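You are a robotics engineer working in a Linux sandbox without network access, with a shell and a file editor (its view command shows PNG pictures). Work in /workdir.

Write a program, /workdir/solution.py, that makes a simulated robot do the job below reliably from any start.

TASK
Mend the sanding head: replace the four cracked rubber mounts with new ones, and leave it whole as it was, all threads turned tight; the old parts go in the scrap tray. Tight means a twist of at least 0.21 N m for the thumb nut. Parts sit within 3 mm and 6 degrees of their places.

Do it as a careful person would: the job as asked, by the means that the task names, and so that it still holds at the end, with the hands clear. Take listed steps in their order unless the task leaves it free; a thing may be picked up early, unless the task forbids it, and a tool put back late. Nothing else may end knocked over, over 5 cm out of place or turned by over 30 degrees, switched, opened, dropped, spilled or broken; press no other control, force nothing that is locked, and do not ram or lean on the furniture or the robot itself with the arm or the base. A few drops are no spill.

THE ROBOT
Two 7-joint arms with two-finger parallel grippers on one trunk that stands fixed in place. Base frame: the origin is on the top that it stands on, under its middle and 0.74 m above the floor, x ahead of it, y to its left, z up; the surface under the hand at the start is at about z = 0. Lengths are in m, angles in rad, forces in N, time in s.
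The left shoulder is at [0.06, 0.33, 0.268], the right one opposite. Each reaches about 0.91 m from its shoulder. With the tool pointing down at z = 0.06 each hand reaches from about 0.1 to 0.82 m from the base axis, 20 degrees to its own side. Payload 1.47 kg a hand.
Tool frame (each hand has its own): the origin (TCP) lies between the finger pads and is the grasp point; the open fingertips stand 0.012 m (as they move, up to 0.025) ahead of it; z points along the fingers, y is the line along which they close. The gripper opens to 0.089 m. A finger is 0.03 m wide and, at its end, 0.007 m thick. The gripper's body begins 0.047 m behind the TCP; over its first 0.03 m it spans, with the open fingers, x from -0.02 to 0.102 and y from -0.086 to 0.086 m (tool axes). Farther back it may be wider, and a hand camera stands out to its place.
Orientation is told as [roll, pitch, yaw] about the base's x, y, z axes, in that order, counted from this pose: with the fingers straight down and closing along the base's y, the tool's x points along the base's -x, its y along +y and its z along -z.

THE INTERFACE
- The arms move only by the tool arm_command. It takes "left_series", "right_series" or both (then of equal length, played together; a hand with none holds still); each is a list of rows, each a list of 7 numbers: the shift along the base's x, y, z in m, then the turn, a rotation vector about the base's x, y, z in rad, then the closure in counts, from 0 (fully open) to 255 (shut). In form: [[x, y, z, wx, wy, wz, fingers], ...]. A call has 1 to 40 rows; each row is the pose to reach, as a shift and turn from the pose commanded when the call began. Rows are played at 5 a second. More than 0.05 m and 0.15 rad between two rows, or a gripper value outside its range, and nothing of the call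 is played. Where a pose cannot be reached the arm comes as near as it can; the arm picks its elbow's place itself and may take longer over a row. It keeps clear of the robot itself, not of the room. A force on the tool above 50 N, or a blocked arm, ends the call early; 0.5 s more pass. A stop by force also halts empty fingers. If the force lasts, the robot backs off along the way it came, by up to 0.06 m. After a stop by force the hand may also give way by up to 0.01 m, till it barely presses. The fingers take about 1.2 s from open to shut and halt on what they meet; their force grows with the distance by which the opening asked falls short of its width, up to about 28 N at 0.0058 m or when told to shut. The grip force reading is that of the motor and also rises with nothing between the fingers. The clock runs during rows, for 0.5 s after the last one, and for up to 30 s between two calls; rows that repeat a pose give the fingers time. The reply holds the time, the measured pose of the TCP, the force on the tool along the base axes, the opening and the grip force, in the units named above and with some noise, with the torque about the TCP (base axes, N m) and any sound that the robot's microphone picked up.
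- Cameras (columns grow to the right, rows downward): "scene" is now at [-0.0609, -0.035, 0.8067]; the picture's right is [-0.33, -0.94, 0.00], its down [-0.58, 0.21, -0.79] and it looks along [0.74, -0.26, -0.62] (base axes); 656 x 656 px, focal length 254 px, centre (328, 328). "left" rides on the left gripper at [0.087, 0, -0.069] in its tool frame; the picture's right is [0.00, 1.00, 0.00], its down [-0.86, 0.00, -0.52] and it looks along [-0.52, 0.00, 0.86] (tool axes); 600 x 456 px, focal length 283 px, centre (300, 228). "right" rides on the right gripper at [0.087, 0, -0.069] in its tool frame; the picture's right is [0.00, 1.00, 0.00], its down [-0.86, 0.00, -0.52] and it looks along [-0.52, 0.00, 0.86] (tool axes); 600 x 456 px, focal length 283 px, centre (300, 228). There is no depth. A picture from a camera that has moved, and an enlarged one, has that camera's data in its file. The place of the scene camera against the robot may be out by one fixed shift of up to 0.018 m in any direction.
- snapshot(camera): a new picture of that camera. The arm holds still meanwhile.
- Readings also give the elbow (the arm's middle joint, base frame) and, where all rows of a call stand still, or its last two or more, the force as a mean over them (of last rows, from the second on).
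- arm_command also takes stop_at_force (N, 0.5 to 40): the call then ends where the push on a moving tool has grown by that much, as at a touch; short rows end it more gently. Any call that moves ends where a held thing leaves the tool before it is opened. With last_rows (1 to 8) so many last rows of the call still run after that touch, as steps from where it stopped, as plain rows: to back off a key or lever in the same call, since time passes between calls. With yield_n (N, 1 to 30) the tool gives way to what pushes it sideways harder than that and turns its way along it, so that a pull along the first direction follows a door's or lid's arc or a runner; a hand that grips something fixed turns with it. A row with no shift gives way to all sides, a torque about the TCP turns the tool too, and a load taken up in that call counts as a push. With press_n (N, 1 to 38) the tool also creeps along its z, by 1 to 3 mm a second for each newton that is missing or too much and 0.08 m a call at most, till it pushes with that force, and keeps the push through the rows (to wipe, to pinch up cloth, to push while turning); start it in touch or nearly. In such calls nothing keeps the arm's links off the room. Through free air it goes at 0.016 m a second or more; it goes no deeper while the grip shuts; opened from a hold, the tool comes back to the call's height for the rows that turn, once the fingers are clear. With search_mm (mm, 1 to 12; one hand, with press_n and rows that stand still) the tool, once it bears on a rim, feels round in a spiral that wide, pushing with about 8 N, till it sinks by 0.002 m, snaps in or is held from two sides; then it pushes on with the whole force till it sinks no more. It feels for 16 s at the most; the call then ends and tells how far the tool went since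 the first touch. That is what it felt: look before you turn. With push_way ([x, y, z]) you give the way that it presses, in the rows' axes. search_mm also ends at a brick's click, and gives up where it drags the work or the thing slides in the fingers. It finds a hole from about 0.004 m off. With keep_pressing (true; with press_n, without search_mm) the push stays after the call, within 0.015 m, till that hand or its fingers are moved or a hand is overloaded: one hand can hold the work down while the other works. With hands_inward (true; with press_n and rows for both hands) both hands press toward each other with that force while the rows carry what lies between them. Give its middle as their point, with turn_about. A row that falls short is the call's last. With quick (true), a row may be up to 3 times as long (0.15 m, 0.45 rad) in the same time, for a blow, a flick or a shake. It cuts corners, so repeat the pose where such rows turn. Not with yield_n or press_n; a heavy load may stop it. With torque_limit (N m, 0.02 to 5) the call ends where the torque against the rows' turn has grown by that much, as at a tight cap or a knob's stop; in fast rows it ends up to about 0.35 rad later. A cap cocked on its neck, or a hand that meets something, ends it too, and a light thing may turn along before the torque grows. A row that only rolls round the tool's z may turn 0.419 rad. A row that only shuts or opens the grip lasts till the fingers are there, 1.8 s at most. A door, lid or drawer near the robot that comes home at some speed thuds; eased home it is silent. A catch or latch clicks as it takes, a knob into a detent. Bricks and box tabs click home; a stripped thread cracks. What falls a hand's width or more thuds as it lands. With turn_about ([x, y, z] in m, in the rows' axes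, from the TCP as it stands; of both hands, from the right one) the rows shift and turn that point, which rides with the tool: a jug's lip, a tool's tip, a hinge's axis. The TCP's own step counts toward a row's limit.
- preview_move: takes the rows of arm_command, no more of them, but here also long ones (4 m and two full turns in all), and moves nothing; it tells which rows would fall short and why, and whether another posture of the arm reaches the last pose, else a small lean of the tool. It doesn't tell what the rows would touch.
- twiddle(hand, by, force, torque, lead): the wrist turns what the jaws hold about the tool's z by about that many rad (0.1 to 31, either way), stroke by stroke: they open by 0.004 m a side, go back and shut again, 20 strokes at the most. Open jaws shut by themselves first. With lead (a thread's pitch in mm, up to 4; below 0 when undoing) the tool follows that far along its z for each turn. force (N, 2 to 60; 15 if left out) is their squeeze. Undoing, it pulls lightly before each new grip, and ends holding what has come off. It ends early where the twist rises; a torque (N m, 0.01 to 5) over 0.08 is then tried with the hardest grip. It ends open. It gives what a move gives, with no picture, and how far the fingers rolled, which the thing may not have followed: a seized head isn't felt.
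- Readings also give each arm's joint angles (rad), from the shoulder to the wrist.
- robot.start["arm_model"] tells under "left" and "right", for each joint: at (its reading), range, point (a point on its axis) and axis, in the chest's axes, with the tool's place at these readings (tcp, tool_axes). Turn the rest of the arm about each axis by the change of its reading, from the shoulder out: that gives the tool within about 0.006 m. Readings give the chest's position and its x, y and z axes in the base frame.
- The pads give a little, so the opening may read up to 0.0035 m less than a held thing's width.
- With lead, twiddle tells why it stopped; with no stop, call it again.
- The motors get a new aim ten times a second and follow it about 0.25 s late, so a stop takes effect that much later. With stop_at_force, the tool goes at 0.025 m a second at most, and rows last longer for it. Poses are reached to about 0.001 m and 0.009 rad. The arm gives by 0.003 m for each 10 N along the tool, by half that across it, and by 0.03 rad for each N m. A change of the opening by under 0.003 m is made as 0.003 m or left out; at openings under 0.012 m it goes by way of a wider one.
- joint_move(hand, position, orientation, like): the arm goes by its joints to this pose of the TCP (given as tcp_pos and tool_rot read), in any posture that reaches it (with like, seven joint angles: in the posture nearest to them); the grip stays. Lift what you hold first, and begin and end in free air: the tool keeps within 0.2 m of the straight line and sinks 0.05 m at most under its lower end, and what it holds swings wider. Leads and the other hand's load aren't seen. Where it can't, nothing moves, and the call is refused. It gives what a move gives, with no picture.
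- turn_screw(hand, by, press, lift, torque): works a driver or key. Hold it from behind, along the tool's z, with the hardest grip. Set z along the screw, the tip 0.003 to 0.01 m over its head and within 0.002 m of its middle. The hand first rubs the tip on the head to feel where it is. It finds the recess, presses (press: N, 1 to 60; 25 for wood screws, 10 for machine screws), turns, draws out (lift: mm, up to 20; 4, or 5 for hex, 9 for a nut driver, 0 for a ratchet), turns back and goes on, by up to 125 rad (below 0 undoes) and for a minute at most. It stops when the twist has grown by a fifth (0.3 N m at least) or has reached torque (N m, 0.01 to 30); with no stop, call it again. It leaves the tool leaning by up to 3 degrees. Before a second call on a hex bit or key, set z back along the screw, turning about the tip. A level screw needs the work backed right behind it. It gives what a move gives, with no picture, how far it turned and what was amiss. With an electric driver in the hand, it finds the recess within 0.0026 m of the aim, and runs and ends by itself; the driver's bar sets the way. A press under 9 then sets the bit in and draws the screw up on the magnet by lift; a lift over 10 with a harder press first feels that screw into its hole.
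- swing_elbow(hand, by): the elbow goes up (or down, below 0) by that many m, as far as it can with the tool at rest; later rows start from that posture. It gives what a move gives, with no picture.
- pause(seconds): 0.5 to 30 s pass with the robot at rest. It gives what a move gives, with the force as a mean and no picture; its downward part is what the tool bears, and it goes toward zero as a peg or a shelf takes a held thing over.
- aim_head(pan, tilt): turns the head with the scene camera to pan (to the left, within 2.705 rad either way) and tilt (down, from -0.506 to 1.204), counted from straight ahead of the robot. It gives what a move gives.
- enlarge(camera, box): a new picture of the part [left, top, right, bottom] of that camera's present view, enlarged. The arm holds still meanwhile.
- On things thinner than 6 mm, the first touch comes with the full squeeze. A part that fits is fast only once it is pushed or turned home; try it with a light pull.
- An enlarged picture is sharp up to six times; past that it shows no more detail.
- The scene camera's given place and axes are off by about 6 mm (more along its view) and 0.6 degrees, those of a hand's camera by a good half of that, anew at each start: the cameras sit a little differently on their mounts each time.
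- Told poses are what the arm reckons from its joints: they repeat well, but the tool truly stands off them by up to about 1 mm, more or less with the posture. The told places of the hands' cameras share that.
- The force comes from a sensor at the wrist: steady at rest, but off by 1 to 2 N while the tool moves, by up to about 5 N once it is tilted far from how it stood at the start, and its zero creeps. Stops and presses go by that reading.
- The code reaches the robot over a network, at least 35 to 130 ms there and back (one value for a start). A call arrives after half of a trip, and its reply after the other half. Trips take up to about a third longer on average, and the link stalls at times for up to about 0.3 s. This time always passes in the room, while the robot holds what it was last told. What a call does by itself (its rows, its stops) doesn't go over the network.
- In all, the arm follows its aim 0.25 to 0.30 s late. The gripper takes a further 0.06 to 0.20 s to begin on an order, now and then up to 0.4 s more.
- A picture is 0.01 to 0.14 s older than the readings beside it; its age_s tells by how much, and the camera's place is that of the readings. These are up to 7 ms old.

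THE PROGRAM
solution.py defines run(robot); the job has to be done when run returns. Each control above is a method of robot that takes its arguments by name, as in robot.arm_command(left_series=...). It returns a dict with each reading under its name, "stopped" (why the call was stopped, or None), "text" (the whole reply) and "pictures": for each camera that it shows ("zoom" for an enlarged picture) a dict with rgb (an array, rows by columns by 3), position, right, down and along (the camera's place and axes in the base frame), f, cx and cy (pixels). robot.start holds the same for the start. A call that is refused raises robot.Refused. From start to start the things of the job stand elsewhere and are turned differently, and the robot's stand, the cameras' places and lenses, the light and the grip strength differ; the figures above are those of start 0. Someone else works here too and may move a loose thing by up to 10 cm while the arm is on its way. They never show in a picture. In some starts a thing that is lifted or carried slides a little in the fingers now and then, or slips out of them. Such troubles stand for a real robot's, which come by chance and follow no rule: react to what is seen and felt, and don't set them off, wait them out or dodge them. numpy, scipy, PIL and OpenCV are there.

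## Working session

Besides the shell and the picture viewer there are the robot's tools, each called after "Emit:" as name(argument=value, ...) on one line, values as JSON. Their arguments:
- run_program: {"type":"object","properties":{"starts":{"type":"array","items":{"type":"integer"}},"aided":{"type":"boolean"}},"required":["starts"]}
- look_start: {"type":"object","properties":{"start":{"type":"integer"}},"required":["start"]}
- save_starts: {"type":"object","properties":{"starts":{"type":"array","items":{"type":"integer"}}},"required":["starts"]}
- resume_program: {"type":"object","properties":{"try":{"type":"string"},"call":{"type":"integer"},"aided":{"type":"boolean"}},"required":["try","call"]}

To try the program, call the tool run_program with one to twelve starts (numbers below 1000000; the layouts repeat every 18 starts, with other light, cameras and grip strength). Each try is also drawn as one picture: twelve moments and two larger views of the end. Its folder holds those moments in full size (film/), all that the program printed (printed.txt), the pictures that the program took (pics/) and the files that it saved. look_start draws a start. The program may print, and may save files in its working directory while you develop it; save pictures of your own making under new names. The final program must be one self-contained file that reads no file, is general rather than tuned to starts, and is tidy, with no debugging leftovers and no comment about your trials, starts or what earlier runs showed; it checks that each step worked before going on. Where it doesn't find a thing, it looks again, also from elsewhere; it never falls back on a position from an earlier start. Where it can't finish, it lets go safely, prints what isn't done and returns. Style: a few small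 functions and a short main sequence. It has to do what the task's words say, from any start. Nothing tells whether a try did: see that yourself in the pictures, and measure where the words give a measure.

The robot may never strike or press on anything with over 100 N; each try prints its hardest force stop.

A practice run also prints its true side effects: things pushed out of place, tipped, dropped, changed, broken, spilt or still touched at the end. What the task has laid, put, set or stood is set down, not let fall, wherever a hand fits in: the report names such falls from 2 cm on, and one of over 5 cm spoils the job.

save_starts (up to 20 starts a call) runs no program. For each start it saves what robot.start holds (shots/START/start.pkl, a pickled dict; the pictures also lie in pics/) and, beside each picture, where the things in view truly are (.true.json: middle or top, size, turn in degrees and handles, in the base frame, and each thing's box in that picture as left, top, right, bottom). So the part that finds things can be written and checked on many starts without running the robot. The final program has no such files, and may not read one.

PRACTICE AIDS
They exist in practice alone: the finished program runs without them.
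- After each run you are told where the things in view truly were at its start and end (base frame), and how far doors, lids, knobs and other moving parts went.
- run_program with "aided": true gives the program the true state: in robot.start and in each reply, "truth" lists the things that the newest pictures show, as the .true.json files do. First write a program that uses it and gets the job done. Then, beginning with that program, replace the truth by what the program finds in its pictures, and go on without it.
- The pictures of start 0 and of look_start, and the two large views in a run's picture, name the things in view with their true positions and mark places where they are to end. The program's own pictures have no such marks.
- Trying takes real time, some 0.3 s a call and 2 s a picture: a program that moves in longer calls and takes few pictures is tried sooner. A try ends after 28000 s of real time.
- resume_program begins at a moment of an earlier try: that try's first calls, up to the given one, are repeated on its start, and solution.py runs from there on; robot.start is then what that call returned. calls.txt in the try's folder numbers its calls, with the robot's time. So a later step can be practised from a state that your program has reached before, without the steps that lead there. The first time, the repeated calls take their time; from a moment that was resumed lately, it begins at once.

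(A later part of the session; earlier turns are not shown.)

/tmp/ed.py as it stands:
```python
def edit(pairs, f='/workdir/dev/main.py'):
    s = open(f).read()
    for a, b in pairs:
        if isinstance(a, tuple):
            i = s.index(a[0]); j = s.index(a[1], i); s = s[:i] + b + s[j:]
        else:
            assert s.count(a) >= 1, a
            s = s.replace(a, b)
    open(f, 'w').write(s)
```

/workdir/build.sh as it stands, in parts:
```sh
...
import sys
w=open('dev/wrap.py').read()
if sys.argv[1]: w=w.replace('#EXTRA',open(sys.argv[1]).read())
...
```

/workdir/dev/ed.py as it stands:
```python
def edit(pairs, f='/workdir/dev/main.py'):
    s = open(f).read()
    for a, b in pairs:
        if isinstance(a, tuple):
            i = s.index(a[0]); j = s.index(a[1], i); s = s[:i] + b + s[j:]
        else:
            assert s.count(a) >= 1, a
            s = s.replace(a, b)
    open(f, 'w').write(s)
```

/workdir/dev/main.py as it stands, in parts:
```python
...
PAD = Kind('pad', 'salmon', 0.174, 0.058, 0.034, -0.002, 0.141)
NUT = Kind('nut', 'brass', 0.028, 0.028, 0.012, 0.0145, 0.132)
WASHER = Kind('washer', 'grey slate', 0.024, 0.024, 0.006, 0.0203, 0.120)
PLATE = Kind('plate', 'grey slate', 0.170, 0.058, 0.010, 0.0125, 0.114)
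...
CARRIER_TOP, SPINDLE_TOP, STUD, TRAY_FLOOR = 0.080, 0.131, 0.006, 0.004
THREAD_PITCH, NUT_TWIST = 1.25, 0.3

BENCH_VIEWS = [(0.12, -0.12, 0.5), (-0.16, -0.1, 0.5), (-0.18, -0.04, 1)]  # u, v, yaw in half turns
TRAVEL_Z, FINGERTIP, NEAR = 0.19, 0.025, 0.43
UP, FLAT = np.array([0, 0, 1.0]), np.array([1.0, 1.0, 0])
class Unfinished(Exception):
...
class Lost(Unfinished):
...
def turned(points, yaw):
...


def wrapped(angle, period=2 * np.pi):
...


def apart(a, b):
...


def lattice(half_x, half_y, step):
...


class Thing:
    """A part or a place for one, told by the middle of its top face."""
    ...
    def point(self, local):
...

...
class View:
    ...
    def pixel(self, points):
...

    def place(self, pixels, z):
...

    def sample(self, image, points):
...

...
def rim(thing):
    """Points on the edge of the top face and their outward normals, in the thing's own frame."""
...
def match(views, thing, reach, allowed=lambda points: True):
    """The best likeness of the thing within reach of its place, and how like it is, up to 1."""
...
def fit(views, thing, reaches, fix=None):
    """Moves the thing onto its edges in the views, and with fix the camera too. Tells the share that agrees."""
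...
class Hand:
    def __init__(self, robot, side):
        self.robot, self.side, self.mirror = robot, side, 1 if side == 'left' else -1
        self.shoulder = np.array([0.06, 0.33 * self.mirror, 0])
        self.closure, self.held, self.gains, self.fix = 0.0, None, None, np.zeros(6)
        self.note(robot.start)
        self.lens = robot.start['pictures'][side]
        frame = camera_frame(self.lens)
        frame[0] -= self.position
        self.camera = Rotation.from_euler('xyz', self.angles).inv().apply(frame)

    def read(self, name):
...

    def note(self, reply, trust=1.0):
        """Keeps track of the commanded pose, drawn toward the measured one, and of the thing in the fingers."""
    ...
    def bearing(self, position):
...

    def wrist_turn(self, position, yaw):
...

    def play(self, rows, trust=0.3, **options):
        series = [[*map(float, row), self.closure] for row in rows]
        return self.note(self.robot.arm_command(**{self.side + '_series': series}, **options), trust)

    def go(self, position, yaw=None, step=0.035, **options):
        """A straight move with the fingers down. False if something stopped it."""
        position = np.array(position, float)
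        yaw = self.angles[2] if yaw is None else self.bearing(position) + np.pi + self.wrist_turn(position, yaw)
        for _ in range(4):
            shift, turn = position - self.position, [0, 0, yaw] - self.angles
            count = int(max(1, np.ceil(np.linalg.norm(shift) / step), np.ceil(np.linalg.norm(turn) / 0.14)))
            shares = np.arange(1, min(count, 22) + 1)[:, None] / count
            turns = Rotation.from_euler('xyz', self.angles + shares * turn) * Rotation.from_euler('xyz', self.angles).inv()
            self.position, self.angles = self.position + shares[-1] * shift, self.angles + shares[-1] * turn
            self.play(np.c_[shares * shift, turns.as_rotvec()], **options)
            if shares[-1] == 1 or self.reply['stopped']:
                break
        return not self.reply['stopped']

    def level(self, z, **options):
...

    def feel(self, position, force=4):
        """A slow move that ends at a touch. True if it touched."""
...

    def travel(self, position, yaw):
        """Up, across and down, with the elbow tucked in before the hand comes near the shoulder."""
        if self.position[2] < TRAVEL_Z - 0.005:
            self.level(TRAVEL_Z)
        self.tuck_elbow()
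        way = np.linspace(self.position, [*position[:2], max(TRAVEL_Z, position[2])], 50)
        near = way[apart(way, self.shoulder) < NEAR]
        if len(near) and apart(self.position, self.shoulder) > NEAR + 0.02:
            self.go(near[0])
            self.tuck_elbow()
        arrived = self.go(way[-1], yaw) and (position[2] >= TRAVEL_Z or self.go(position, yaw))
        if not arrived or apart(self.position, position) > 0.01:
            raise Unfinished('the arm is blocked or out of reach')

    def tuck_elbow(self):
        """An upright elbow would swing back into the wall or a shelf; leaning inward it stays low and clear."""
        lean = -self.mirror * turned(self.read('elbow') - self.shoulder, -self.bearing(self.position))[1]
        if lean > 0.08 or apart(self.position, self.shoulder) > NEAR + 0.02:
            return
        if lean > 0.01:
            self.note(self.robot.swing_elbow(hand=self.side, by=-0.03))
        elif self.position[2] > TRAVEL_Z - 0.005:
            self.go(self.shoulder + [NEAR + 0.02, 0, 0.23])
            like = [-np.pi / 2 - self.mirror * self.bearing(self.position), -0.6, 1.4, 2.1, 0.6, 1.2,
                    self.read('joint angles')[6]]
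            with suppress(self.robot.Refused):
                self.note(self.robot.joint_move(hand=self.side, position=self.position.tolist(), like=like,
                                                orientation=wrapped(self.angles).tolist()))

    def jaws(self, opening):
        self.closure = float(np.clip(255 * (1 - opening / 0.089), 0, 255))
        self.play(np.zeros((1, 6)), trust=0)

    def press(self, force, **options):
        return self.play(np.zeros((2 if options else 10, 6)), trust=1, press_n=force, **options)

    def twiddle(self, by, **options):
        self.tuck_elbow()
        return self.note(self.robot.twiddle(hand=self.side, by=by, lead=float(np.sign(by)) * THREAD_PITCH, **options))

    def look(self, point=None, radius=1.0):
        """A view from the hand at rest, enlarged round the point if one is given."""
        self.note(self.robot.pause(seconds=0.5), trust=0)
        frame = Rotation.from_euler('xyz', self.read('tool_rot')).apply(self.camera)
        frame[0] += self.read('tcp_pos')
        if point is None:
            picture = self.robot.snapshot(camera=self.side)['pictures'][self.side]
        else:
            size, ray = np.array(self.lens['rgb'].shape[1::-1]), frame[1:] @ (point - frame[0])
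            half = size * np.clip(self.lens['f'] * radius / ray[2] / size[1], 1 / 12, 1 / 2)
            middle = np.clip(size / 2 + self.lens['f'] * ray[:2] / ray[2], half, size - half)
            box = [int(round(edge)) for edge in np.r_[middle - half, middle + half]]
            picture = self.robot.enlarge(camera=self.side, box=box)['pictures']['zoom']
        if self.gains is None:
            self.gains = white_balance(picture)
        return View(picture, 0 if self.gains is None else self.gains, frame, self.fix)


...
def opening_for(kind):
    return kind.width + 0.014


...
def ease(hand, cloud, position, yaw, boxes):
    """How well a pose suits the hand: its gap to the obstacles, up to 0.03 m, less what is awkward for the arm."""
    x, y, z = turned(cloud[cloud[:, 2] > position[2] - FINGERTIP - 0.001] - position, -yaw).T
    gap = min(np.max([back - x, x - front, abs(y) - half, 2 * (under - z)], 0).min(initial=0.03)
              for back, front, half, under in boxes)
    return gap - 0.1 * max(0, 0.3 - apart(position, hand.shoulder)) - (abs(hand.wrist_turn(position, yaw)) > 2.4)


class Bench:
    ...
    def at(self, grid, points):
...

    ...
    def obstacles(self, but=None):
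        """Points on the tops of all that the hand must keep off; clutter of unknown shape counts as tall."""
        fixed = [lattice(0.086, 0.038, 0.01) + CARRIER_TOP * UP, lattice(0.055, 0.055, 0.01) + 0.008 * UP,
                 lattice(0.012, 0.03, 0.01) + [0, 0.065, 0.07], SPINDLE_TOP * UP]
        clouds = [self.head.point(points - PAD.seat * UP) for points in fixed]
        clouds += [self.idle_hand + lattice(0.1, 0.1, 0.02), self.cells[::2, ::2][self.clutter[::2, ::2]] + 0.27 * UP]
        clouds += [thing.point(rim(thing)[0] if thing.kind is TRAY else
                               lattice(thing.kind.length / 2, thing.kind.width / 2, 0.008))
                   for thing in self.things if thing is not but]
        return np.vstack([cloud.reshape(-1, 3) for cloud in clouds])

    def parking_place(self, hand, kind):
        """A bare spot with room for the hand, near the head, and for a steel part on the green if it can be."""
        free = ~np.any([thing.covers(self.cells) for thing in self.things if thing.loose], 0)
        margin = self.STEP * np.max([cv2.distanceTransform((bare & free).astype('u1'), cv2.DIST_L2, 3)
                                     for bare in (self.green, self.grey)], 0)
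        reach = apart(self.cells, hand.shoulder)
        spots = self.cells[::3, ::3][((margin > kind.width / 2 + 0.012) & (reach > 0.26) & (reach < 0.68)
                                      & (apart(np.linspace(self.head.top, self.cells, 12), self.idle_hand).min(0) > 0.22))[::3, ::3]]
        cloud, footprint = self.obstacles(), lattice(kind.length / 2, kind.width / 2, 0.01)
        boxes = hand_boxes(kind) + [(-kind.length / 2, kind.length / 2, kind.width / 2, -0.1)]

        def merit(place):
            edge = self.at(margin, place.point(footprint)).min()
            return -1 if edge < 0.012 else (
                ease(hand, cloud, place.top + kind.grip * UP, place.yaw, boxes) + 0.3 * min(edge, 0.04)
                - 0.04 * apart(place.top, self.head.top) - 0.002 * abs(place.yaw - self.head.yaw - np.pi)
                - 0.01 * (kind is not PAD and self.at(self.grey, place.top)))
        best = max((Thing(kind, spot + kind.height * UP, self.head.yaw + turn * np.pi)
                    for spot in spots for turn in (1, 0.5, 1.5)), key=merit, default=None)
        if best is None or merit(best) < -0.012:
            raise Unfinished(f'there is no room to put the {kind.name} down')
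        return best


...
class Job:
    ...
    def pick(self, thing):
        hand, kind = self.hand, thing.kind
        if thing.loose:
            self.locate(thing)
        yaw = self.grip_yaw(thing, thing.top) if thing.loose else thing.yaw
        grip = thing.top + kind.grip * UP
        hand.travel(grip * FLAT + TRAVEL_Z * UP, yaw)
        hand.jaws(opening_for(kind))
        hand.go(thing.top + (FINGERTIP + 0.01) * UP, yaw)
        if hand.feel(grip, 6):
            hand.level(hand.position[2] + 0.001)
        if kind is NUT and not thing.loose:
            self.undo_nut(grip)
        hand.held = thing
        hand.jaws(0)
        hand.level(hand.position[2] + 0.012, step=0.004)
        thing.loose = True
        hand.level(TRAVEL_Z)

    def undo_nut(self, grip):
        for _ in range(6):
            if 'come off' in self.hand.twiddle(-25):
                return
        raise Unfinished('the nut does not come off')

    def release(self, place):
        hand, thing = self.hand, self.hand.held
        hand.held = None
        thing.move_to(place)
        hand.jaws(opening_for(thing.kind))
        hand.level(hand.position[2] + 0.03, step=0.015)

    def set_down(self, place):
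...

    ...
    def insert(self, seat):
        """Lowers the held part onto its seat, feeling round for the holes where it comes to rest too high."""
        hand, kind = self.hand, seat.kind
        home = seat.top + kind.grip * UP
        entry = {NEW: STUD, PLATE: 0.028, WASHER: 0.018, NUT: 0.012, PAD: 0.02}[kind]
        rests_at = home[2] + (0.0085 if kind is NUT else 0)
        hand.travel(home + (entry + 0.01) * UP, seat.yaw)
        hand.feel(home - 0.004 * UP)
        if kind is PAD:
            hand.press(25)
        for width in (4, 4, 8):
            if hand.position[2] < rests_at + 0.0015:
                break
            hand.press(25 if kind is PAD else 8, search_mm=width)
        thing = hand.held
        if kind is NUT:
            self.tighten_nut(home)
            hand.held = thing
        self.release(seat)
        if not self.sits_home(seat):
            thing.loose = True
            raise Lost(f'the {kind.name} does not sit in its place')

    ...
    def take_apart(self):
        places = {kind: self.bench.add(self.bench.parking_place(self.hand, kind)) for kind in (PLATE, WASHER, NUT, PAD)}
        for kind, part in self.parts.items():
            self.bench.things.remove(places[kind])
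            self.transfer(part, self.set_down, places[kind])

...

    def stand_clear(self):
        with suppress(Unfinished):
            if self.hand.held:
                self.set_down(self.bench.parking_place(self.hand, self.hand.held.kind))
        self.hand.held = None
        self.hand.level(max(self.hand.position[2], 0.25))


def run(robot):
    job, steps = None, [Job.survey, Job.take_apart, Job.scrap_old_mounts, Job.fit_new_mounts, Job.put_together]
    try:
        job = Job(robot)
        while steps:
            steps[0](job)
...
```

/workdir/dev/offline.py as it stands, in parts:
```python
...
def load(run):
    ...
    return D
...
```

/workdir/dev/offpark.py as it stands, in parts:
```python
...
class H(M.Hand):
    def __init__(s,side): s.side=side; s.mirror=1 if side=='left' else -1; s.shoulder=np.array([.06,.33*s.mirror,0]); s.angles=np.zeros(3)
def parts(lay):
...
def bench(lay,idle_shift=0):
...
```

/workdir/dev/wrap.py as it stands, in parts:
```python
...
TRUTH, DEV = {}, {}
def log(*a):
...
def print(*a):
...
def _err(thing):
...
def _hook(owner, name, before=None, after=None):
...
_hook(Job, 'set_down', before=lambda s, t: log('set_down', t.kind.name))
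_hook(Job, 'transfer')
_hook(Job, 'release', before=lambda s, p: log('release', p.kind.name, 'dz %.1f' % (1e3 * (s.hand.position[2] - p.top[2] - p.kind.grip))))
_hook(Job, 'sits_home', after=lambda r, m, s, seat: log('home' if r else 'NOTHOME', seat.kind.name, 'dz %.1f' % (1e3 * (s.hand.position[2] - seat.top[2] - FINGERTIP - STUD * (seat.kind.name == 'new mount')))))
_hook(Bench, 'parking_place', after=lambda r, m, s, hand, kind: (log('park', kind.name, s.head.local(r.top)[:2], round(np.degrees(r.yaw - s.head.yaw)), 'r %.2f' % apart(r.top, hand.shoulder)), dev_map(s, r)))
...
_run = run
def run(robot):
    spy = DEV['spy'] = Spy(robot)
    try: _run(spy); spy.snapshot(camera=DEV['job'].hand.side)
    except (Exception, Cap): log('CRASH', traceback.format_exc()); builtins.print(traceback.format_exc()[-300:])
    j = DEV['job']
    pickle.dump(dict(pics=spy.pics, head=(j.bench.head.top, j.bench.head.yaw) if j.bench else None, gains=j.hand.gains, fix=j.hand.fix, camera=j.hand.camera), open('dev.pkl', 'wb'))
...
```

```bash
cd /workdir; for s in 4 13 16; do echo == $s; grep -v "^  " runs/019_start$s/log.txt | cut -c1-330 | sed "s/'//g"; done
```

```text
== 4
idle [-0.2535  0.3085  0.1551] shoulder [-0.3635 -0.2554 -0.141 ]
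right hand would fall short: row 12, 13 (row 12: the arm would meet the other arm; short by 0.016 m and 0.0 rad; no clear posture reaches the last pose from here; it does with the tool turned by [0.192, 0.192, 0.0] rad about the base axes)
turn 0.5 u -0.2 [0.22 he other arm, ok]
turn 0.5 u -0.28 [0.22 he other arm, "-0.14 robots body"]
turn 0.5 u -0.36 [0.22 he other arm, "-0.10 robots body"]
turn 0.5 u -0.44 [ok, "-0.08 robots body"]
turn 1 u -0.2 [0.22 he other arm, ok]
turn 1 u -0.28 [0.22 he other arm, ok]
turn 1 u -0.36 [0.22 he other arm, "-0.12 robots body"]
turn 1 u -0.44 [ok, "-0.14 robots body"]
turn 1.5 u -0.2 [0.22 he other arm, ok]
turn 1.5 u -0.28 [0.22 he other arm, ok]
turn 1.5 u -0.36 [0.22 he other arm, "-0.14 robots body"]
turn 1.5 u -0.44 [ok, ok]
END calls 27 real 20
== 13
idle [-0.326   0.1925  0.1556] shoulder [-0.3469 -0.2539 -0.141 ]
every row is in reach
turn 0.5 u -0.2 [ok, ok]
turn 0.5 u -0.28 [0.10 he other arm, "-0.12 robots body"]
turn 0.5 u -0.36 [0.10 he other arm, "-0.08 robots body"]
turn 0.5 u -0.44 [0.10 he other arm, "-0.08 robots body"]
turn 1 u -0.2 [ok, ok]
turn 1 u -0.28 [0.10 he other arm, "-0.14 robots body"]
turn 1 u -0.36 [0.10 he other arm, "-0.12 robots body"]
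turn 1 u -0.44 [0.10 he other arm, ok]
turn 1.5 u -0.2 [ok, ok]
turn 1.5 u -0.28 [0.10 he other arm, ok]
turn 1.5 u -0.36 [0.10 he other arm, "-0.14 robots body"]
turn 1.5 u -0.44 [0.10 he other arm, ok]
END calls 27 real 18
== 16
idle [-0.3294  0.1674  0.156 ] shoulder [-0.3718 -0.2524 -0.141 ]
every row is in reach
turn 0.5 u -0.2 [ok, ok]
turn 0.5 u -0.28 [0.08 he other arm, ok]
turn 0.5 u -0.36 [0.08 he other arm, "-0.08 robots body"]
turn 0.5 u -0.44 [0.08 he other arm, "-0.08 robots body"]
turn 1 u -0.2 [ok, ok]
turn 1 u -0.28 [0.08 he other arm, ok]
turn 1 u -0.36 [0.08 he other arm, "-0.12 robots body"]
turn 1 u -0.44 [0.08 he other arm, "-0.14 robots body"]
turn 1.5 u -0.2 [ok, ok]
turn 1.5 u -0.28 [0.08 he other arm, ok]
turn 1.5 u -0.36 [0.08 he other arm, "-0.14 robots body"]
turn 1.5 u -0.44 [0.08 he other arm, ok]
END calls 27 real 19
```

```bash
cd /workdir; python3 - <<'P'
import sys; sys.path.insert(0,'dev')
from ed import edit
edit([
("TRAVEL_Z, FINGERTIP, NEAR = 0.19, 0.025, 0.43", "TRAVEL_Z, FINGERTIP, LEG = 0.19, 0.025, 0.15"),
("THREAD_PITCH, NUT_TWIST = 1.25, 0.3", "THREAD_PITCH, THREAD_LENGTH, NUT_TWIST = 1.25, 0.0075, 0.3"),
("        self.closure, self.held, self.gains, self.fix = 0.0, None, None, np.zeros(6)\n",
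 "        self.closure, self.held, self.gains, self.fix = 0.0, None, None, np.zeros(6)\n        self.by_wall = side == 'left'\n"),
(("    def travel(self, position, yaw):", "    def jaws(self"), '''    def travel(self, position, yaw):
        """Up, across and down. The arm by the wall goes in short legs and minds its elbow between them."""
        if self.position[2] < TRAVEL_Z - 0.005:
            self.level(TRAVEL_Z)
        over = np.array([*position[:2], max(TRAVEL_Z, position[2])])
        for _ in range(12):
            self.tuck_elbow(over)
            start, turn = self.position, self.unwound(over, yaw) - self.angles[2]
            share = 1 / max(1, np.ceil(apart(over, start) / LEG), np.ceil(abs(turn) / 1.7)) if self.by_wall else 1
            if not self.go(start + share * (over - start), self.angles[2] + share * turn):
                self.go(start)
                break
            if share == 1:
                if (position[2] >= TRAVEL_Z or self.go(position)) and apart(self.position, position) < 0.01:
                    return
                break
        raise Unfinished('the arm is blocked or out of reach')

    def lean(self):
        return -self.mirror * turned(self.read('elbow') - self.shoulder, -self.bearing(self.position))[1]

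    def swing(self, by):
        self.note(self.robot.swing_elbow(hand=self.side, by=by))

    def tuck_elbow(self, goal):
        """Near the shoulder an upright elbow would rise into a shelf; leaning inward it stays low and clear."""
        if self.by_wall and self.lean() < 0.015 and apart(goal, self.shoulder) < 0.5:
            self.go(self.shoulder + [0.55, 0, TRAVEL_Z + 0.01])
            if self.lean() < -0.015:
                self.swing(0.1)
            for roll in (0.8, 0.4, 1.3):
                like = self.read('joint angles') * [0, 1, 0, 1, 1, 1, 1] + [-roll, -0.2, roll, 0, 0, 0, 0]
                with suppress(self.robot.Refused):
                    if self.lean() < 0.015:
                        self.note(self.robot.joint_move(hand=self.side, position=self.position.tolist(), like=like.tolist(),
                                                        orientation=wrapped(self.angles).tolist()))
            if self.lean() < 0.015:
                raise Unfinished('the elbow cannot be kept clear of the wall')
        if self.by_wall and 0.015 <= self.lean() < 0.13:
            self.swing(-0.03)

'''),
("    def play(self, rows,", "    def unwound(self, position, yaw):\n        return self.bearing(position) + np.pi + self.wrist_turn(position, yaw)\n\n    def play(self, rows,"),
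("if yaw is None else self.bearing(position) + np.pi + self.wrist_turn(position, yaw)", "if yaw is None else self.unwound(position, yaw)"),
("        self.closure = float(np.clip(255 * (1 - opening / 0.089), 0, 255))\n", "        self.opening = opening\n"),
("self.closure, self.held, self.gains, self.fix = 0.0,", "self.opening, self.held, self.gains, self.fix = WIDE_OPEN,"),
("[[*map(float, row), self.closure] for row in rows]", "[[*map(float, row), max(0.0, 255 * (1 - self.opening / WIDE_OPEN))] for row in rows]"),
("TRAVEL_Z, FINGERTIP, LEG = 0.19, 0.025, 0.15", "TRAVEL_Z, FINGERTIP, WIDE_OPEN, LEG = 0.19, 0.025, 0.089, 0.15"),
(("        self.tuck_elbow()\n        return self.note(self.robot.twiddle", "    def look(self"), '''        text = self.note(self.robot.twiddle(hand=self.side, by=by, lead=float(np.sign(by)) * THREAD_PITCH, **options))
        self.opening = float(self.read('width'))
        return text

'''),
("    return kind.width + 0.014", "    return kind.width + (0.026 if kind is PAD else 0.014)"),
("(reach > 0.26)", "(reach > 0.24)"), ("self.idle_hand).min(0) > 0.22", "self.idle_hand).min(0) > 0.17"),
("for kind in (PLATE, WASHER, NUT, PAD)}", "for kind in (PLATE, WASHER, NUT, PAD)}"),
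('''        if hand.feel(grip, 6):
            hand.level(hand.position[2] + 0.001)
''', '''        if hand.feel(grip, 6):
            if hand.position[2] > grip[2] + 0.003:
                raise Lost(f'the {kind.name} is not where it was seen')
            hand.level(hand.position[2] + 0.001)
'''),
('''        hand.jaws(0)
        hand.level(hand.position[2] + 0.012, step=0.004)
''', '''        hand.jaws(0)
        if thing.loose and not thing.round:
            self.check_grip(thing)
        hand.level(hand.position[2] + 0.012, step=0.004)
'''),
(("    def undo_nut(self, grip):", "    def release("), '''    def check_grip(self, thing):
        """A long thing that was moved at the last moment may be held off its middle."""
        view = self.hand.look()
        found, score = match([view], thing, 0.08)
        fit([view], found, (0.006, 0.002))
        if score < 0.4 or apart(found.top, self.hand.position) > 0.004:
            self.hand.held = None
            raise Lost(f'the {thing.kind.name} is not held by its middle')

    def undo_nut(self, grip):
        """Turns the nut back until it follows a light pull."""
        hand = self.hand
        for _ in range(6):
            if 'come off' in hand.twiddle(-25):
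                return
            height = min(hand.position[2], grip[2] + THREAD_LENGTH)
            hand.level(height)
            hand.jaws(0)
            if not hand.feel(hand.position + 0.005 * UP):
                return
            hand.level(height)
        raise Unfinished('the nut does not come off')

'''),
("(0.0085 if kind is NUT else 0)", "(THREAD_LENGTH + 0.001 if kind is NUT else 0)"),
(("    def stand_clear(self):", "def run(robot)"), '''    def stand_clear(self):
        hand = self.hand
        with suppress(Unfinished):
            if hand.held:
                self.set_down(self.bench.parking_place(hand, hand.held.kind))
        with suppress(Unfinished):
            if hand.held:
                hand.feel(hand.position * FLAT)
                self.release(hand.held)
        hand.level(max(hand.position[2], 0.22))


'''),
])
edit([("_hook(Job, 'transfer')", "_hook(Job, 'transfer')\n_hook(G, 'fit', after=lambda r, m, views, t, *a, **k: DEV.update(fitted=t))\n_hook(Job, 'check_grip', after=lambda r, m, s, t: log('grip', t.kind.name, 'score %.2f share %.2f' % (DEV['score'], DEV['share']), _err(DEV['fitted']), 'off %.1f' % (1e3 * apart(DEV['fitted'].top, s.hand.position))))")], 'dev/wrap.py')
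P
python3 dev/offpark.py 0,4,5,8,11,13,16,17,1,2,3,6,7,9,10,12,14,15 PLATE,WASHER,NUT,PAD
```

```text
0 right plate [-0.06 -0.16] 180 r0.33; washer [ 0.09 -0.16] 180 r0.48; nut [ 0.15 -0.13] 180 r0.54; pad [-0.36 -0.01] 180 r0.25
4 right plate [ 0.   -0.16] 180 r0.39; washer [0.14 0.12] 180 r0.64; nut [ 0.14 -0.18] 180 r0.52; pad [-0.31  0.03] 270 r0.30
5 right plate [ 0.02 -0.16] 180 r0.41; washer [ 0.15 -0.16] 180 r0.54; nut [-0.15 -0.18] 90 r0.24; pad [-0.28 -0.03] 270 r0.25
8 right plate [ 0.17 -0.09] 90 r0.62; washer [-0.12 -0.19] 90 r0.32; nut [-0.3  -0.04] 180 r0.25; pad [-0.45 -0.01] 270 r0.25
11 right plate [-0.01 -0.16] 180 r0.38; washer [ 0.14 -0.18] 90 r0.52; nut [-0.15 -0.16] 180 r0.25; pad NONE
13 right plate [ 0.01 -0.16] 180 r0.34; washer [ 0.14 -0.17] 180 r0.47; nut [ 0.01 -0.1 ] 90 r0.37; pad NONE
16 right plate [-0.02 -0.16] 180 r0.36; washer [ 0.13 -0.18] 90 r0.51; nut [-0.16 -0.15] 180 r0.24; pad [0.17 0.08] 180 r0.64
17 right plate [ 0.01 -0.18] 180 r0.39; washer [ 0.01 -0.1 ] 90 r0.41; nut [0.17 0.1 ] 90 r0.65; pad [-0.36  0.06] 180 r0.32
1 left plate [ 0.   -0.18] 180 r0.55; washer [-0.15 -0.18] 90 r0.46; nut [ 0.17 -0.18] 90 r0.68; pad [-0.31 -0.07] 90 r0.30
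2 left plate [ 0.08 -0.16] 180 r0.60; washer [-0.15  0.12] 180 r0.25; nut [-0.19 -0.19] 180 r0.45; pad [-0.36 -0.11] 180 r0.34
3 left plate [ 0.   -0.16] 180 r0.54; washer [ 0.15 -0.15] 180 r0.65; nut [-0.3  -0.07] 180 r0.31; pad [-0.37 -0.15] 180 r0.37
6 left plate [0.17 0.09] 90 r0.56; washer [-0.02 -0.16] 180 r0.52; nut [-0.3  -0.07] 180 r0.31; pad [-0.37 -0.16] 180 r0.38
7 left plate [ 0.14 -0.13] 180 r0.63; washer [ 0.01 -0.16] 180 r0.54; nut [-0.06 -0.16] 180 r0.50; pad [-0.36 -0.13] 180 r0.36
9 left plate [ 0.14 -0.15] 180 r0.63; washer [-0.01 -0.16] 180 r0.53; nut [-0.01 -0.1 ] 90 r0.49; pad [-0.36 -0.11] 180 r0.34
10 left plate [ 0.03 -0.18] 180 r0.57; washer [ 0.01 -0.1 ] 90 r0.50; nut [0.17 0.1 ] 90 r0.56; pad [-0.31 -0.07] 90 r0.30
12 left plate [-0.03 -0.16] 180 r0.52; washer [-0.15  0.12] 180 r0.25; nut [ 0.12 -0.18] 90 r0.64; pad [-0.31 -0.07] 90 r0.30
14 left plate [ 0.01 -0.16] 180 r0.54; washer [ 0.15 -0.16] 180 r0.65; nut [-0.3  -0.07] 180 r0.31; pad [-0.37 -0.16] 180 r0.39
15 left plate [-0.31 -0.07] 90 r0.30; washer [ 0.   -0.16] 180 r0.54; nut [ 0.06 -0.17] 180 r0.59; pad [-0.45 -0.18] 180 r0.41
```

```bash
cd /workdir; python3 - <<'P'
import sys; sys.path.insert(0,'dev')
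from ed import edit
edit([
("self.idle_hand + lattice(0.1, 0.1, 0.02)", "self.idle_hand + lattice(0.05, 0.05, 0.01)"),
("its gap to the obstacles, up to 0.03 m", "its gap to the obstacles, up to 0.02 m"),
(".min(initial=0.03)", ".min(initial=0.02)"),
("    return gap - 0.1 * max(0, 0.3 - apart(position, hand.shoulder)) - (abs", "    cramped = max(0, (0.4 if hand.by_wall else 0.3) - apart(position, hand.shoulder))\n    return gap - 0.1 * cramped - (abs"),
("- 0.01 * (kind is not PAD and self.at(self.grey, place.top)))", "- 0.02 * ('grey' in kind.colour and self.at(self.grey, place.top)))"),
("0.3 * min(edge, 0.04)", "0.2 * min(edge, 0.04)"),
])
edit([("s.angles=np.zeros(3)","s.angles=np.zeros(3); s.by_wall=side=='left'")],'dev/offpark.py')
P
python3 dev/offpark.py 0,4,5,8,11,13,16,17,1,2,3,6,7,9,10,12,14,15 PLATE,WASHER,NUT,PAD
```

```text
0 right plate [ 0.   -0.14] 180 r0.40; washer [ 0.14 -0.11] 180 r0.53; nut [-0.13 -0.12] 180 r0.28; pad [-0.31  0.03] 270 r0.30
4 right plate [-0.01 -0.15] 180 r0.38; washer [0.14 0.11] 180 r0.63; nut [-0.15  0.11] 180 r0.43; pad [-0.37  0.11] 180 r0.36
5 right plate [ 0.02 -0.15] 180 r0.41; washer [ 0.15 -0.14] 180 r0.54; nut [-0.3   0.03] 180 r0.30; pad [-0.39  0.01] 270 r0.26
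8 right plate [ 0.17 -0.09] 90 r0.62; washer [-0.09 -0.19] 180 r0.35; nut [-0.3   0.02] 180 r0.30; pad [-0.4   0.03] 270 r0.29
11 right plate [-0.03 -0.15] 180 r0.37; washer [ 0.12 -0.17] 180 r0.51; nut [0.17 0.08] 90 r0.64; pad [-0.34 -0.01] 180 r0.25
13 right plate [ 0.01 -0.15] 180 r0.35; washer [ 0.14 -0.16] 180 r0.48; nut [-0.3  0. ] 180 r0.26; pad NONE
16 right plate [-0.04 -0.15] 180 r0.35; washer [ 0.09 -0.17] 180 r0.48; nut [0.17 0.08] 90 r0.64; pad [-0.34 -0.01] 180 r0.25
17 right plate [ 0.01 -0.18] 180 r0.39; washer [ 0.01 -0.1 ] 90 r0.41; nut [0.15 0.09] 180 r0.64; pad [-0.37  0.11] 180 r0.37
1 left plate [ 0.02 -0.16] 180 r0.55; washer [-0.12 -0.17] 180 r0.48; nut [-0.18 -0.17] 180 r0.45; pad [-0.37 -0.15] 180 r0.37
2 left plate [ 0.08 -0.15] 180 r0.59; washer [-0.19 -0.15] 180 r0.41; nut [0.05 0.14] 180 r0.43; pad [-0.37 -0.16] 180 r0.39
3 left plate [ 0.   -0.15] 180 r0.53; washer [ 0.14 -0.13] 180 r0.62; nut [-0.3  -0.16] 180 r0.39; pad [-0.43 -0.18] 180 r0.41
6 left plate [0.17 0.08] 90 r0.57; washer [-0.03 -0.14] 180 r0.51; nut [-0.3  -0.18] 180 r0.41; pad [-0.43 -0.17] 180 r0.40
7 left plate [ 0.02 -0.14] 180 r0.54; washer [ 0.15 -0.11] 180 r0.63; nut [0.05 0.14] 180 r0.43; pad [-0.36 -0.16] 180 r0.39
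9 left plate [ 0.02 -0.14] 180 r0.54; washer [ 0.15 -0.12] 180 r0.63; nut [ 0.15 -0.19] 180 r0.67; pad [-0.37 -0.16] 180 r0.39
10 left plate [ 0.02 -0.16] 180 r0.55; washer [0.17 0.08] 90 r0.56; nut [-0.3  -0.16] 180 r0.39; pad [-0.43 -0.17] 180 r0.41
12 left plate [-0.03 -0.14] 180 r0.51; washer [0.14 0.11] 180 r0.53; nut [0.05 0.14] 180 r0.43; pad [-0.37 -0.14] 180 r0.37
14 left plate [ 0.02 -0.15] 180 r0.54; washer [ 0.15 -0.14] 180 r0.65; nut [-0.3  -0.16] 180 r0.39; pad [-0.43 -0.18] 180 r0.40
15 left plate [-0.37 -0.16] 180 r0.39; washer [ 0.   -0.14] 180 r0.53; nut [ 0.06 -0.17] 180 r0.59; pad [-0.34 -0.04] 180 r0.27
```

View /tmp/m.png

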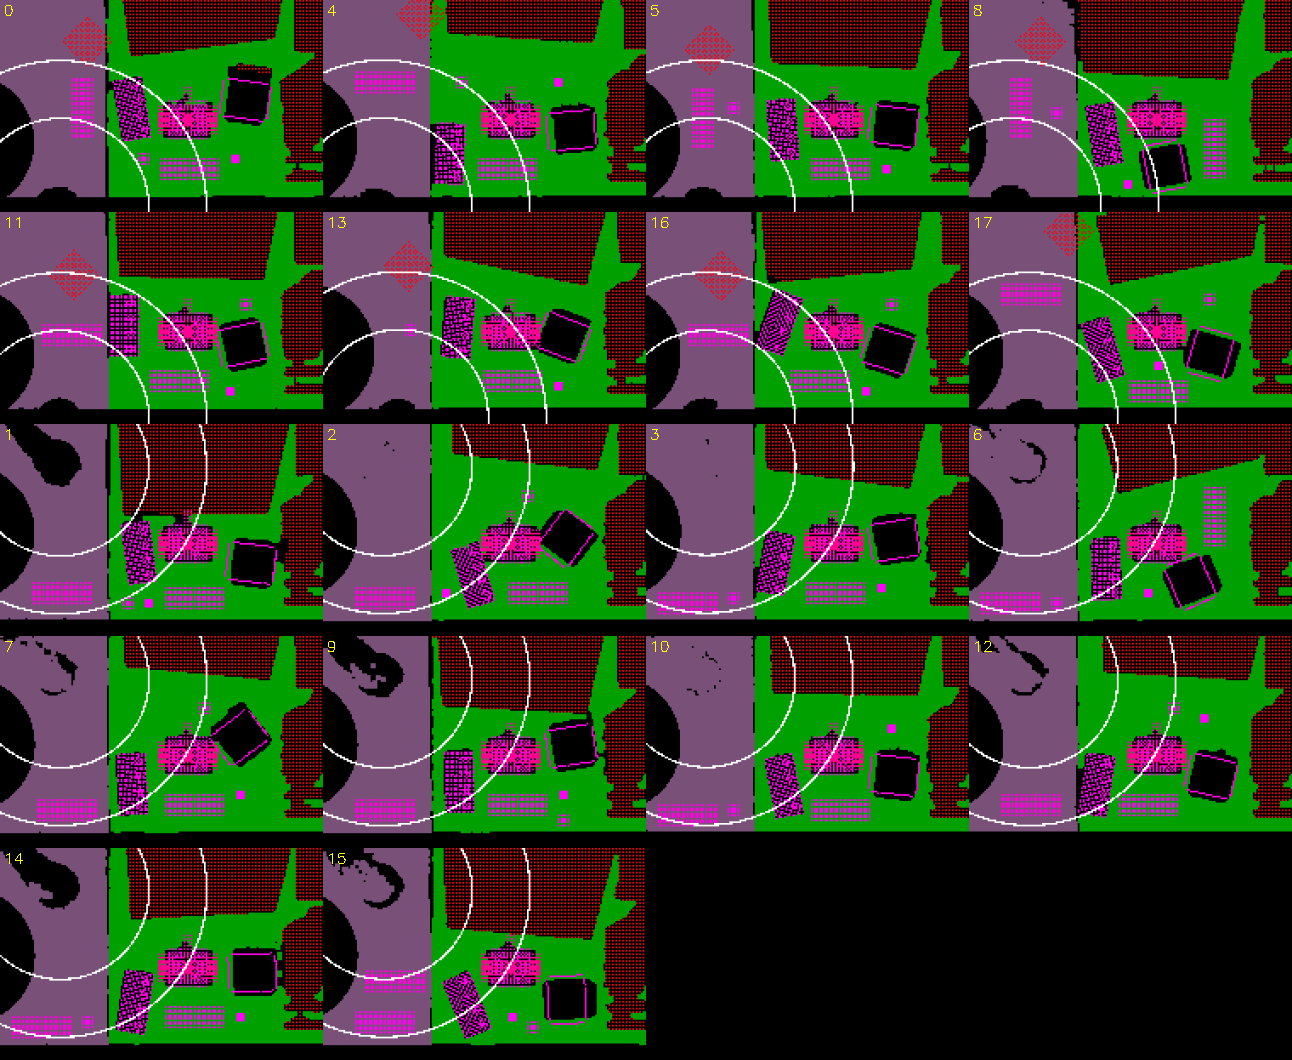

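```bash
cd /workdir; cat > /tmp/steel.py <<'P'
import sys; sys.path.insert(0,'/workdir/dev')
from offline import *
tiles=[]
for run in sorted(glob.glob('/workdir/runs/017*')+glob.glob('/workdir/runs/018*')):
    run=run.split('/')[-1]; D=load(run); out={}
    if len(D['pics'])<30: continue
    for p in D['pics']:
        if 'zoom' not in p['file'] or not p['truth']: continue
        T=[t for t in p['truth'] if 'centre' in t]
        for nm,kind in (('pad plate',M.PLATE),('washer',M.WASHER),('sanding pad',M.PAD)):
            for t in T:
                if nm in t['name'] and t['centre'][2]<0.02 and nm not in out and np.hypot(*(np.array(t['centre'][:2])-p['arm']['tcp_pos'][:2]))<0.085:
                    v=view(D,p); th=M.Thing(kind,[*t['centre'][:2],kind.height],np.radians(t['yaw']))
                    pts,nr=M.rim(th); c=v.pixel(th.top)
                    if np.linalg.norm(c-v.centre*0-np.array(v.hsv.shape[1::-1])/2)>120: continue
                    P=th.point(pts-0.003*nr) if kind is not M.PAD else th.point(pts+.03*nr)*M.FLAT
                    h=np.array([v.sample(v.hsv[...,i],P[None])[0] for i in range(3)])
                    out[nm]=f"{nm[-6:]} H{np.median(h[0]):.0f} S{np.median(h[1]):.2f} V{np.percentile(h[2],[10,50,90])}"
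                    if len(tiles)<18: tiles.append(cv2.resize(v.rgb[...,::-1],(220,167)))
    print(run,' | '.join(out.values()))
cv2.imwrite('/tmp/m.png',np.vstack([np.hstack(tiles[i:i+6]) for i in range(0,18,6)]))
P
python3 /tmp/steel.py
```

```text
017_start19  plate H47 S0.01 V[1.66 2.01 2.35] | washer H49 S0.02 V[1.65 1.7  1.76] | ng pad H230 S0.04 V[0.18 1.3  1.53]
017_start20  plate H220 S0.03 V[1.78 2.24 2.79] | washer H214 S0.01 V[1.92 1.99 2.06] | ng pad H229 S0.06 V[0.19 1.47 1.62]
017_start24  plate H188 S0.01 V[1.43 1.63 2.12] | washer H97 S0.00 V[1.6  1.65 1.7 ] | ng pad H229 S0.04 V[0.16 1.2  1.41]
017_start25  plate H223 S0.13 V[1.94 2.5  2.52] | washer H148 S0.00 V[1.89 1.95 2.02] | ng pad H230 S0.04 V[1.44 1.62 1.8 ]
017_start26  plate H162 S0.03 V[1.5  1.8  2.33] | washer H149 S0.02 V[1.58 1.64 1.7 ] | ng pad H204 S0.05 V[1.03 1.29 1.44]
017_start28  plate H205 S0.01 V[1.65 2.05 2.62] | washer H66 S0.02 V[1.47 1.51 1.54] | ng pad H233 S0.04 V[1.49 1.66 1.86]
017_start35  plate H177 S0.01 V[1.69 2.06 2.64] | washer H76 S0.02 V[1.48 1.52 1.54] | ng pad H217 S0.04 V[0.17 1.18 1.41]
018_start22  plate H198 S0.02 V[1.82 2.27 2.99] | washer H154 S0.01 V[1.76 1.82 1.89] | ng pad H128 S0.11 V[0.83 0.96 1.26]
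018_start32  plate H98 S0.02 V[1.64 2.05 2.67] | washer H62 S0.01 V[1.92 2.   2.09] | ng pad H225 S0.04 V[1.28 1.56 1.64]
```

View /tmp/m.png

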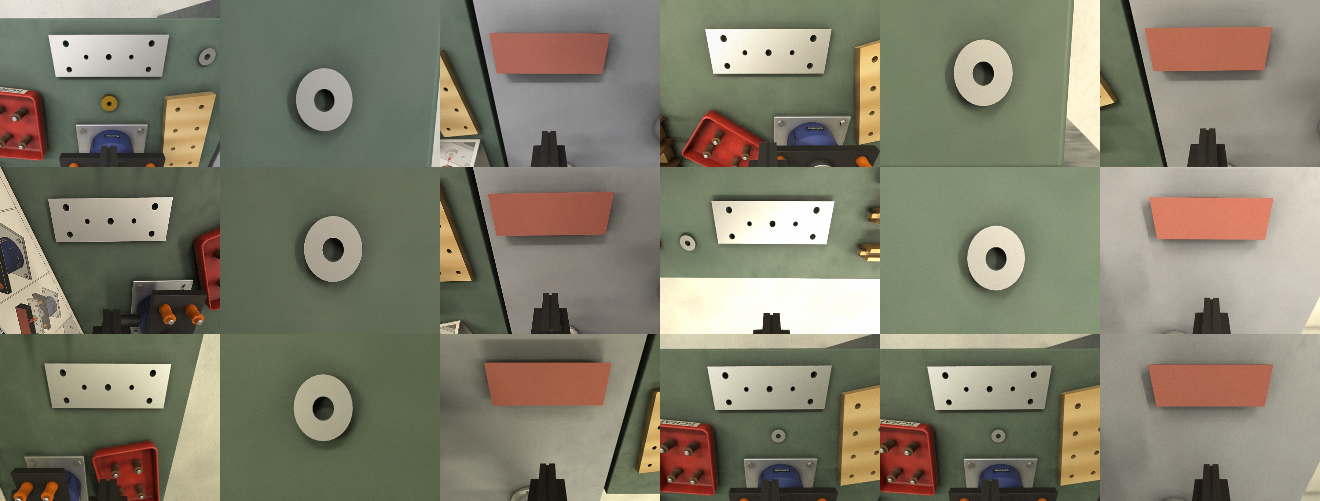

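```bash
cd /workdir; python3 - <<'P'
import sys; sys.path.insert(0,'dev')
from ed import edit
edit([
("(0.4 if hand.by_wall else 0.3)", "(0.35 if hand.by_wall else 0.3)"),
("        self.grey = grey & (u < u[outline].min()) & (v > v[outline].min())", "        self.inland = v - v[outline].min()\n        self.grey = grey & (u < u[outline].min()) & (self.inland > 0)"),
(("        def merit(place):", "        best = max("), '''        def merit(place):
            edge = self.at(margin, place.point(footprint)).min()
            return -1 if edge < 0.008 else (
                ease(hand, cloud, place.top + kind.grip * UP, place.yaw, boxes)
                + 0.2 * min(edge, 0.04) + 0.05 * min(self.at(self.inland, place.top), 0.12)
                - 0.04 * apart(place.top, self.head.top) - 0.002 * abs(place.yaw - self.head.yaw - np.pi)
                - 0.03 * ('grey' in kind.colour and self.at(self.grey, place.top)))
'''),
("for turn in (1, 0.5, 1.5))", "for turn in (1, 0.5, 1.5, 0.85, 1.15))"),
("for kind in (PLATE, WASHER, NUT, PAD)}", "for kind in (PLATE, WASHER, PAD, NUT)}"),
])
P
time python3 dev/offpark.py 0,4,5,8,11,13,16,17,1,2,3,6,7,9,10,12,14,15 PLATE,WASHER,PAD,NUT
```

```text
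0 right plate [ 0.   -0.14] 180 r0.40; washer [ 0.14 -0.11] 180 r0.53; pad [-0.31  0.03] 270 r0.30; nut [-0.13 -0.12] 180 r0.28
4 right plate [0.14 0.12] 180 r0.64; washer [-0.15  0.11] 180 r0.43; pad [-0.01 -0.15] 180 r0.38; nut [-0.3   0.03] 180 r0.30
5 right plate [ 0.02 -0.15] 180 r0.41; washer [ 0.15 -0.14] 180 r0.54; pad [-0.36  0.03] 153 r0.29; nut [-0.12 -0.18] 180 r0.27
8 right plate [ 0.17 -0.09] 90 r0.62; washer [-0.09 -0.19] 180 r0.35; pad [-0.37  0.05] 180 r0.31; nut [-0.28 -0.05] 180 r0.25
11 right plate [-0.03 -0.15] 180 r0.37; washer [ 0.12 -0.17] 180 r0.51; pad [-0.34 -0.01] 180 r0.25; nut [0.17 0.08] 90 r0.64
13 right plate [ 0.01 -0.15] 180 r0.35; washer [ 0.14 -0.16] 180 r0.48; pad [-0.31 -0.01] 270 r0.24; nut [-0.39  0.02] 180 r0.28
16 right plate [-0.04 -0.15] 180 r0.35; washer [0.17 0.08] 90 r0.64; pad [-0.34 -0.01] 207 r0.25; nut [ 0.09 -0.17] 180 r0.48
17 right plate [ 0.01 -0.18] 180 r0.39; washer [ 0.01 -0.1 ] 90 r0.41; pad [-0.37  0.11] 180 r0.37; nut [0.15 0.09] 180 r0.64
1 left plate [ 0.02 -0.16] 180 r0.55; washer [-0.12 -0.17] 180 r0.48; pad [-0.37 -0.13] 180 r0.35; nut [-0.18 -0.17] 180 r0.45
2 left plate [ 0.08 -0.15] 180 r0.59; washer [0.05 0.14] 180 r0.43; pad [-0.09  0.16] 180 r0.30; nut [-0.3  -0.11] 180 r0.35
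3 left plate [ 0.   -0.15] 180 r0.53; washer [ 0.14 -0.13] 180 r0.62; pad [-0.37 -0.13] 180 r0.36; nut [-0.3  -0.03] 180 r0.26
6 left plate [0.17 0.08] 90 r0.57; washer [-0.03 -0.14] 180 r0.51; pad [-0.36 -0.13] 180 r0.36; nut [-0.07 -0.15] 180 r0.48
7 left plate [ 0.02 -0.14] 180 r0.54; washer [ 0.15 -0.11] 180 r0.63; pad [-0.06  0.14] 180 r0.33; nut [-0.3  -0.11] 180 r0.35
9 left plate [ 0.02 -0.14] 180 r0.54; washer [ 0.15 -0.12] 180 r0.63; pad [-0.36 -0.11] 180 r0.34; nut [ 0.17 -0.18] 90 r0.68
10 left plate [ 0.02 -0.16] 180 r0.55; washer [0.17 0.08] 90 r0.56; pad [-0.37 -0.13] 180 r0.36; nut [ 0.17 -0.18] 270 r0.68
12 left plate [0.14 0.12] 180 r0.52; washer [ 0.01 -0.1 ] 90 r0.50; pad [-0.06  0.14] 180 r0.33; nut [-0.06 -0.14] 180 r0.49
14 left plate [ 0.02 -0.15] 180 r0.54; washer [ 0.15 -0.14] 180 r0.65; pad [-0.37 -0.13] 180 r0.36; nut [0.17 0.09] 90 r0.56
15 left plate NONE; washer [ 0.  -0.1] 90 r0.50; pad [-0.37 -0.13] 180 r0.36; nut [ 0.05 -0.16] 207 r0.57
real	0m24.424s
user	0m24.519s
sys	0m0.124s
```

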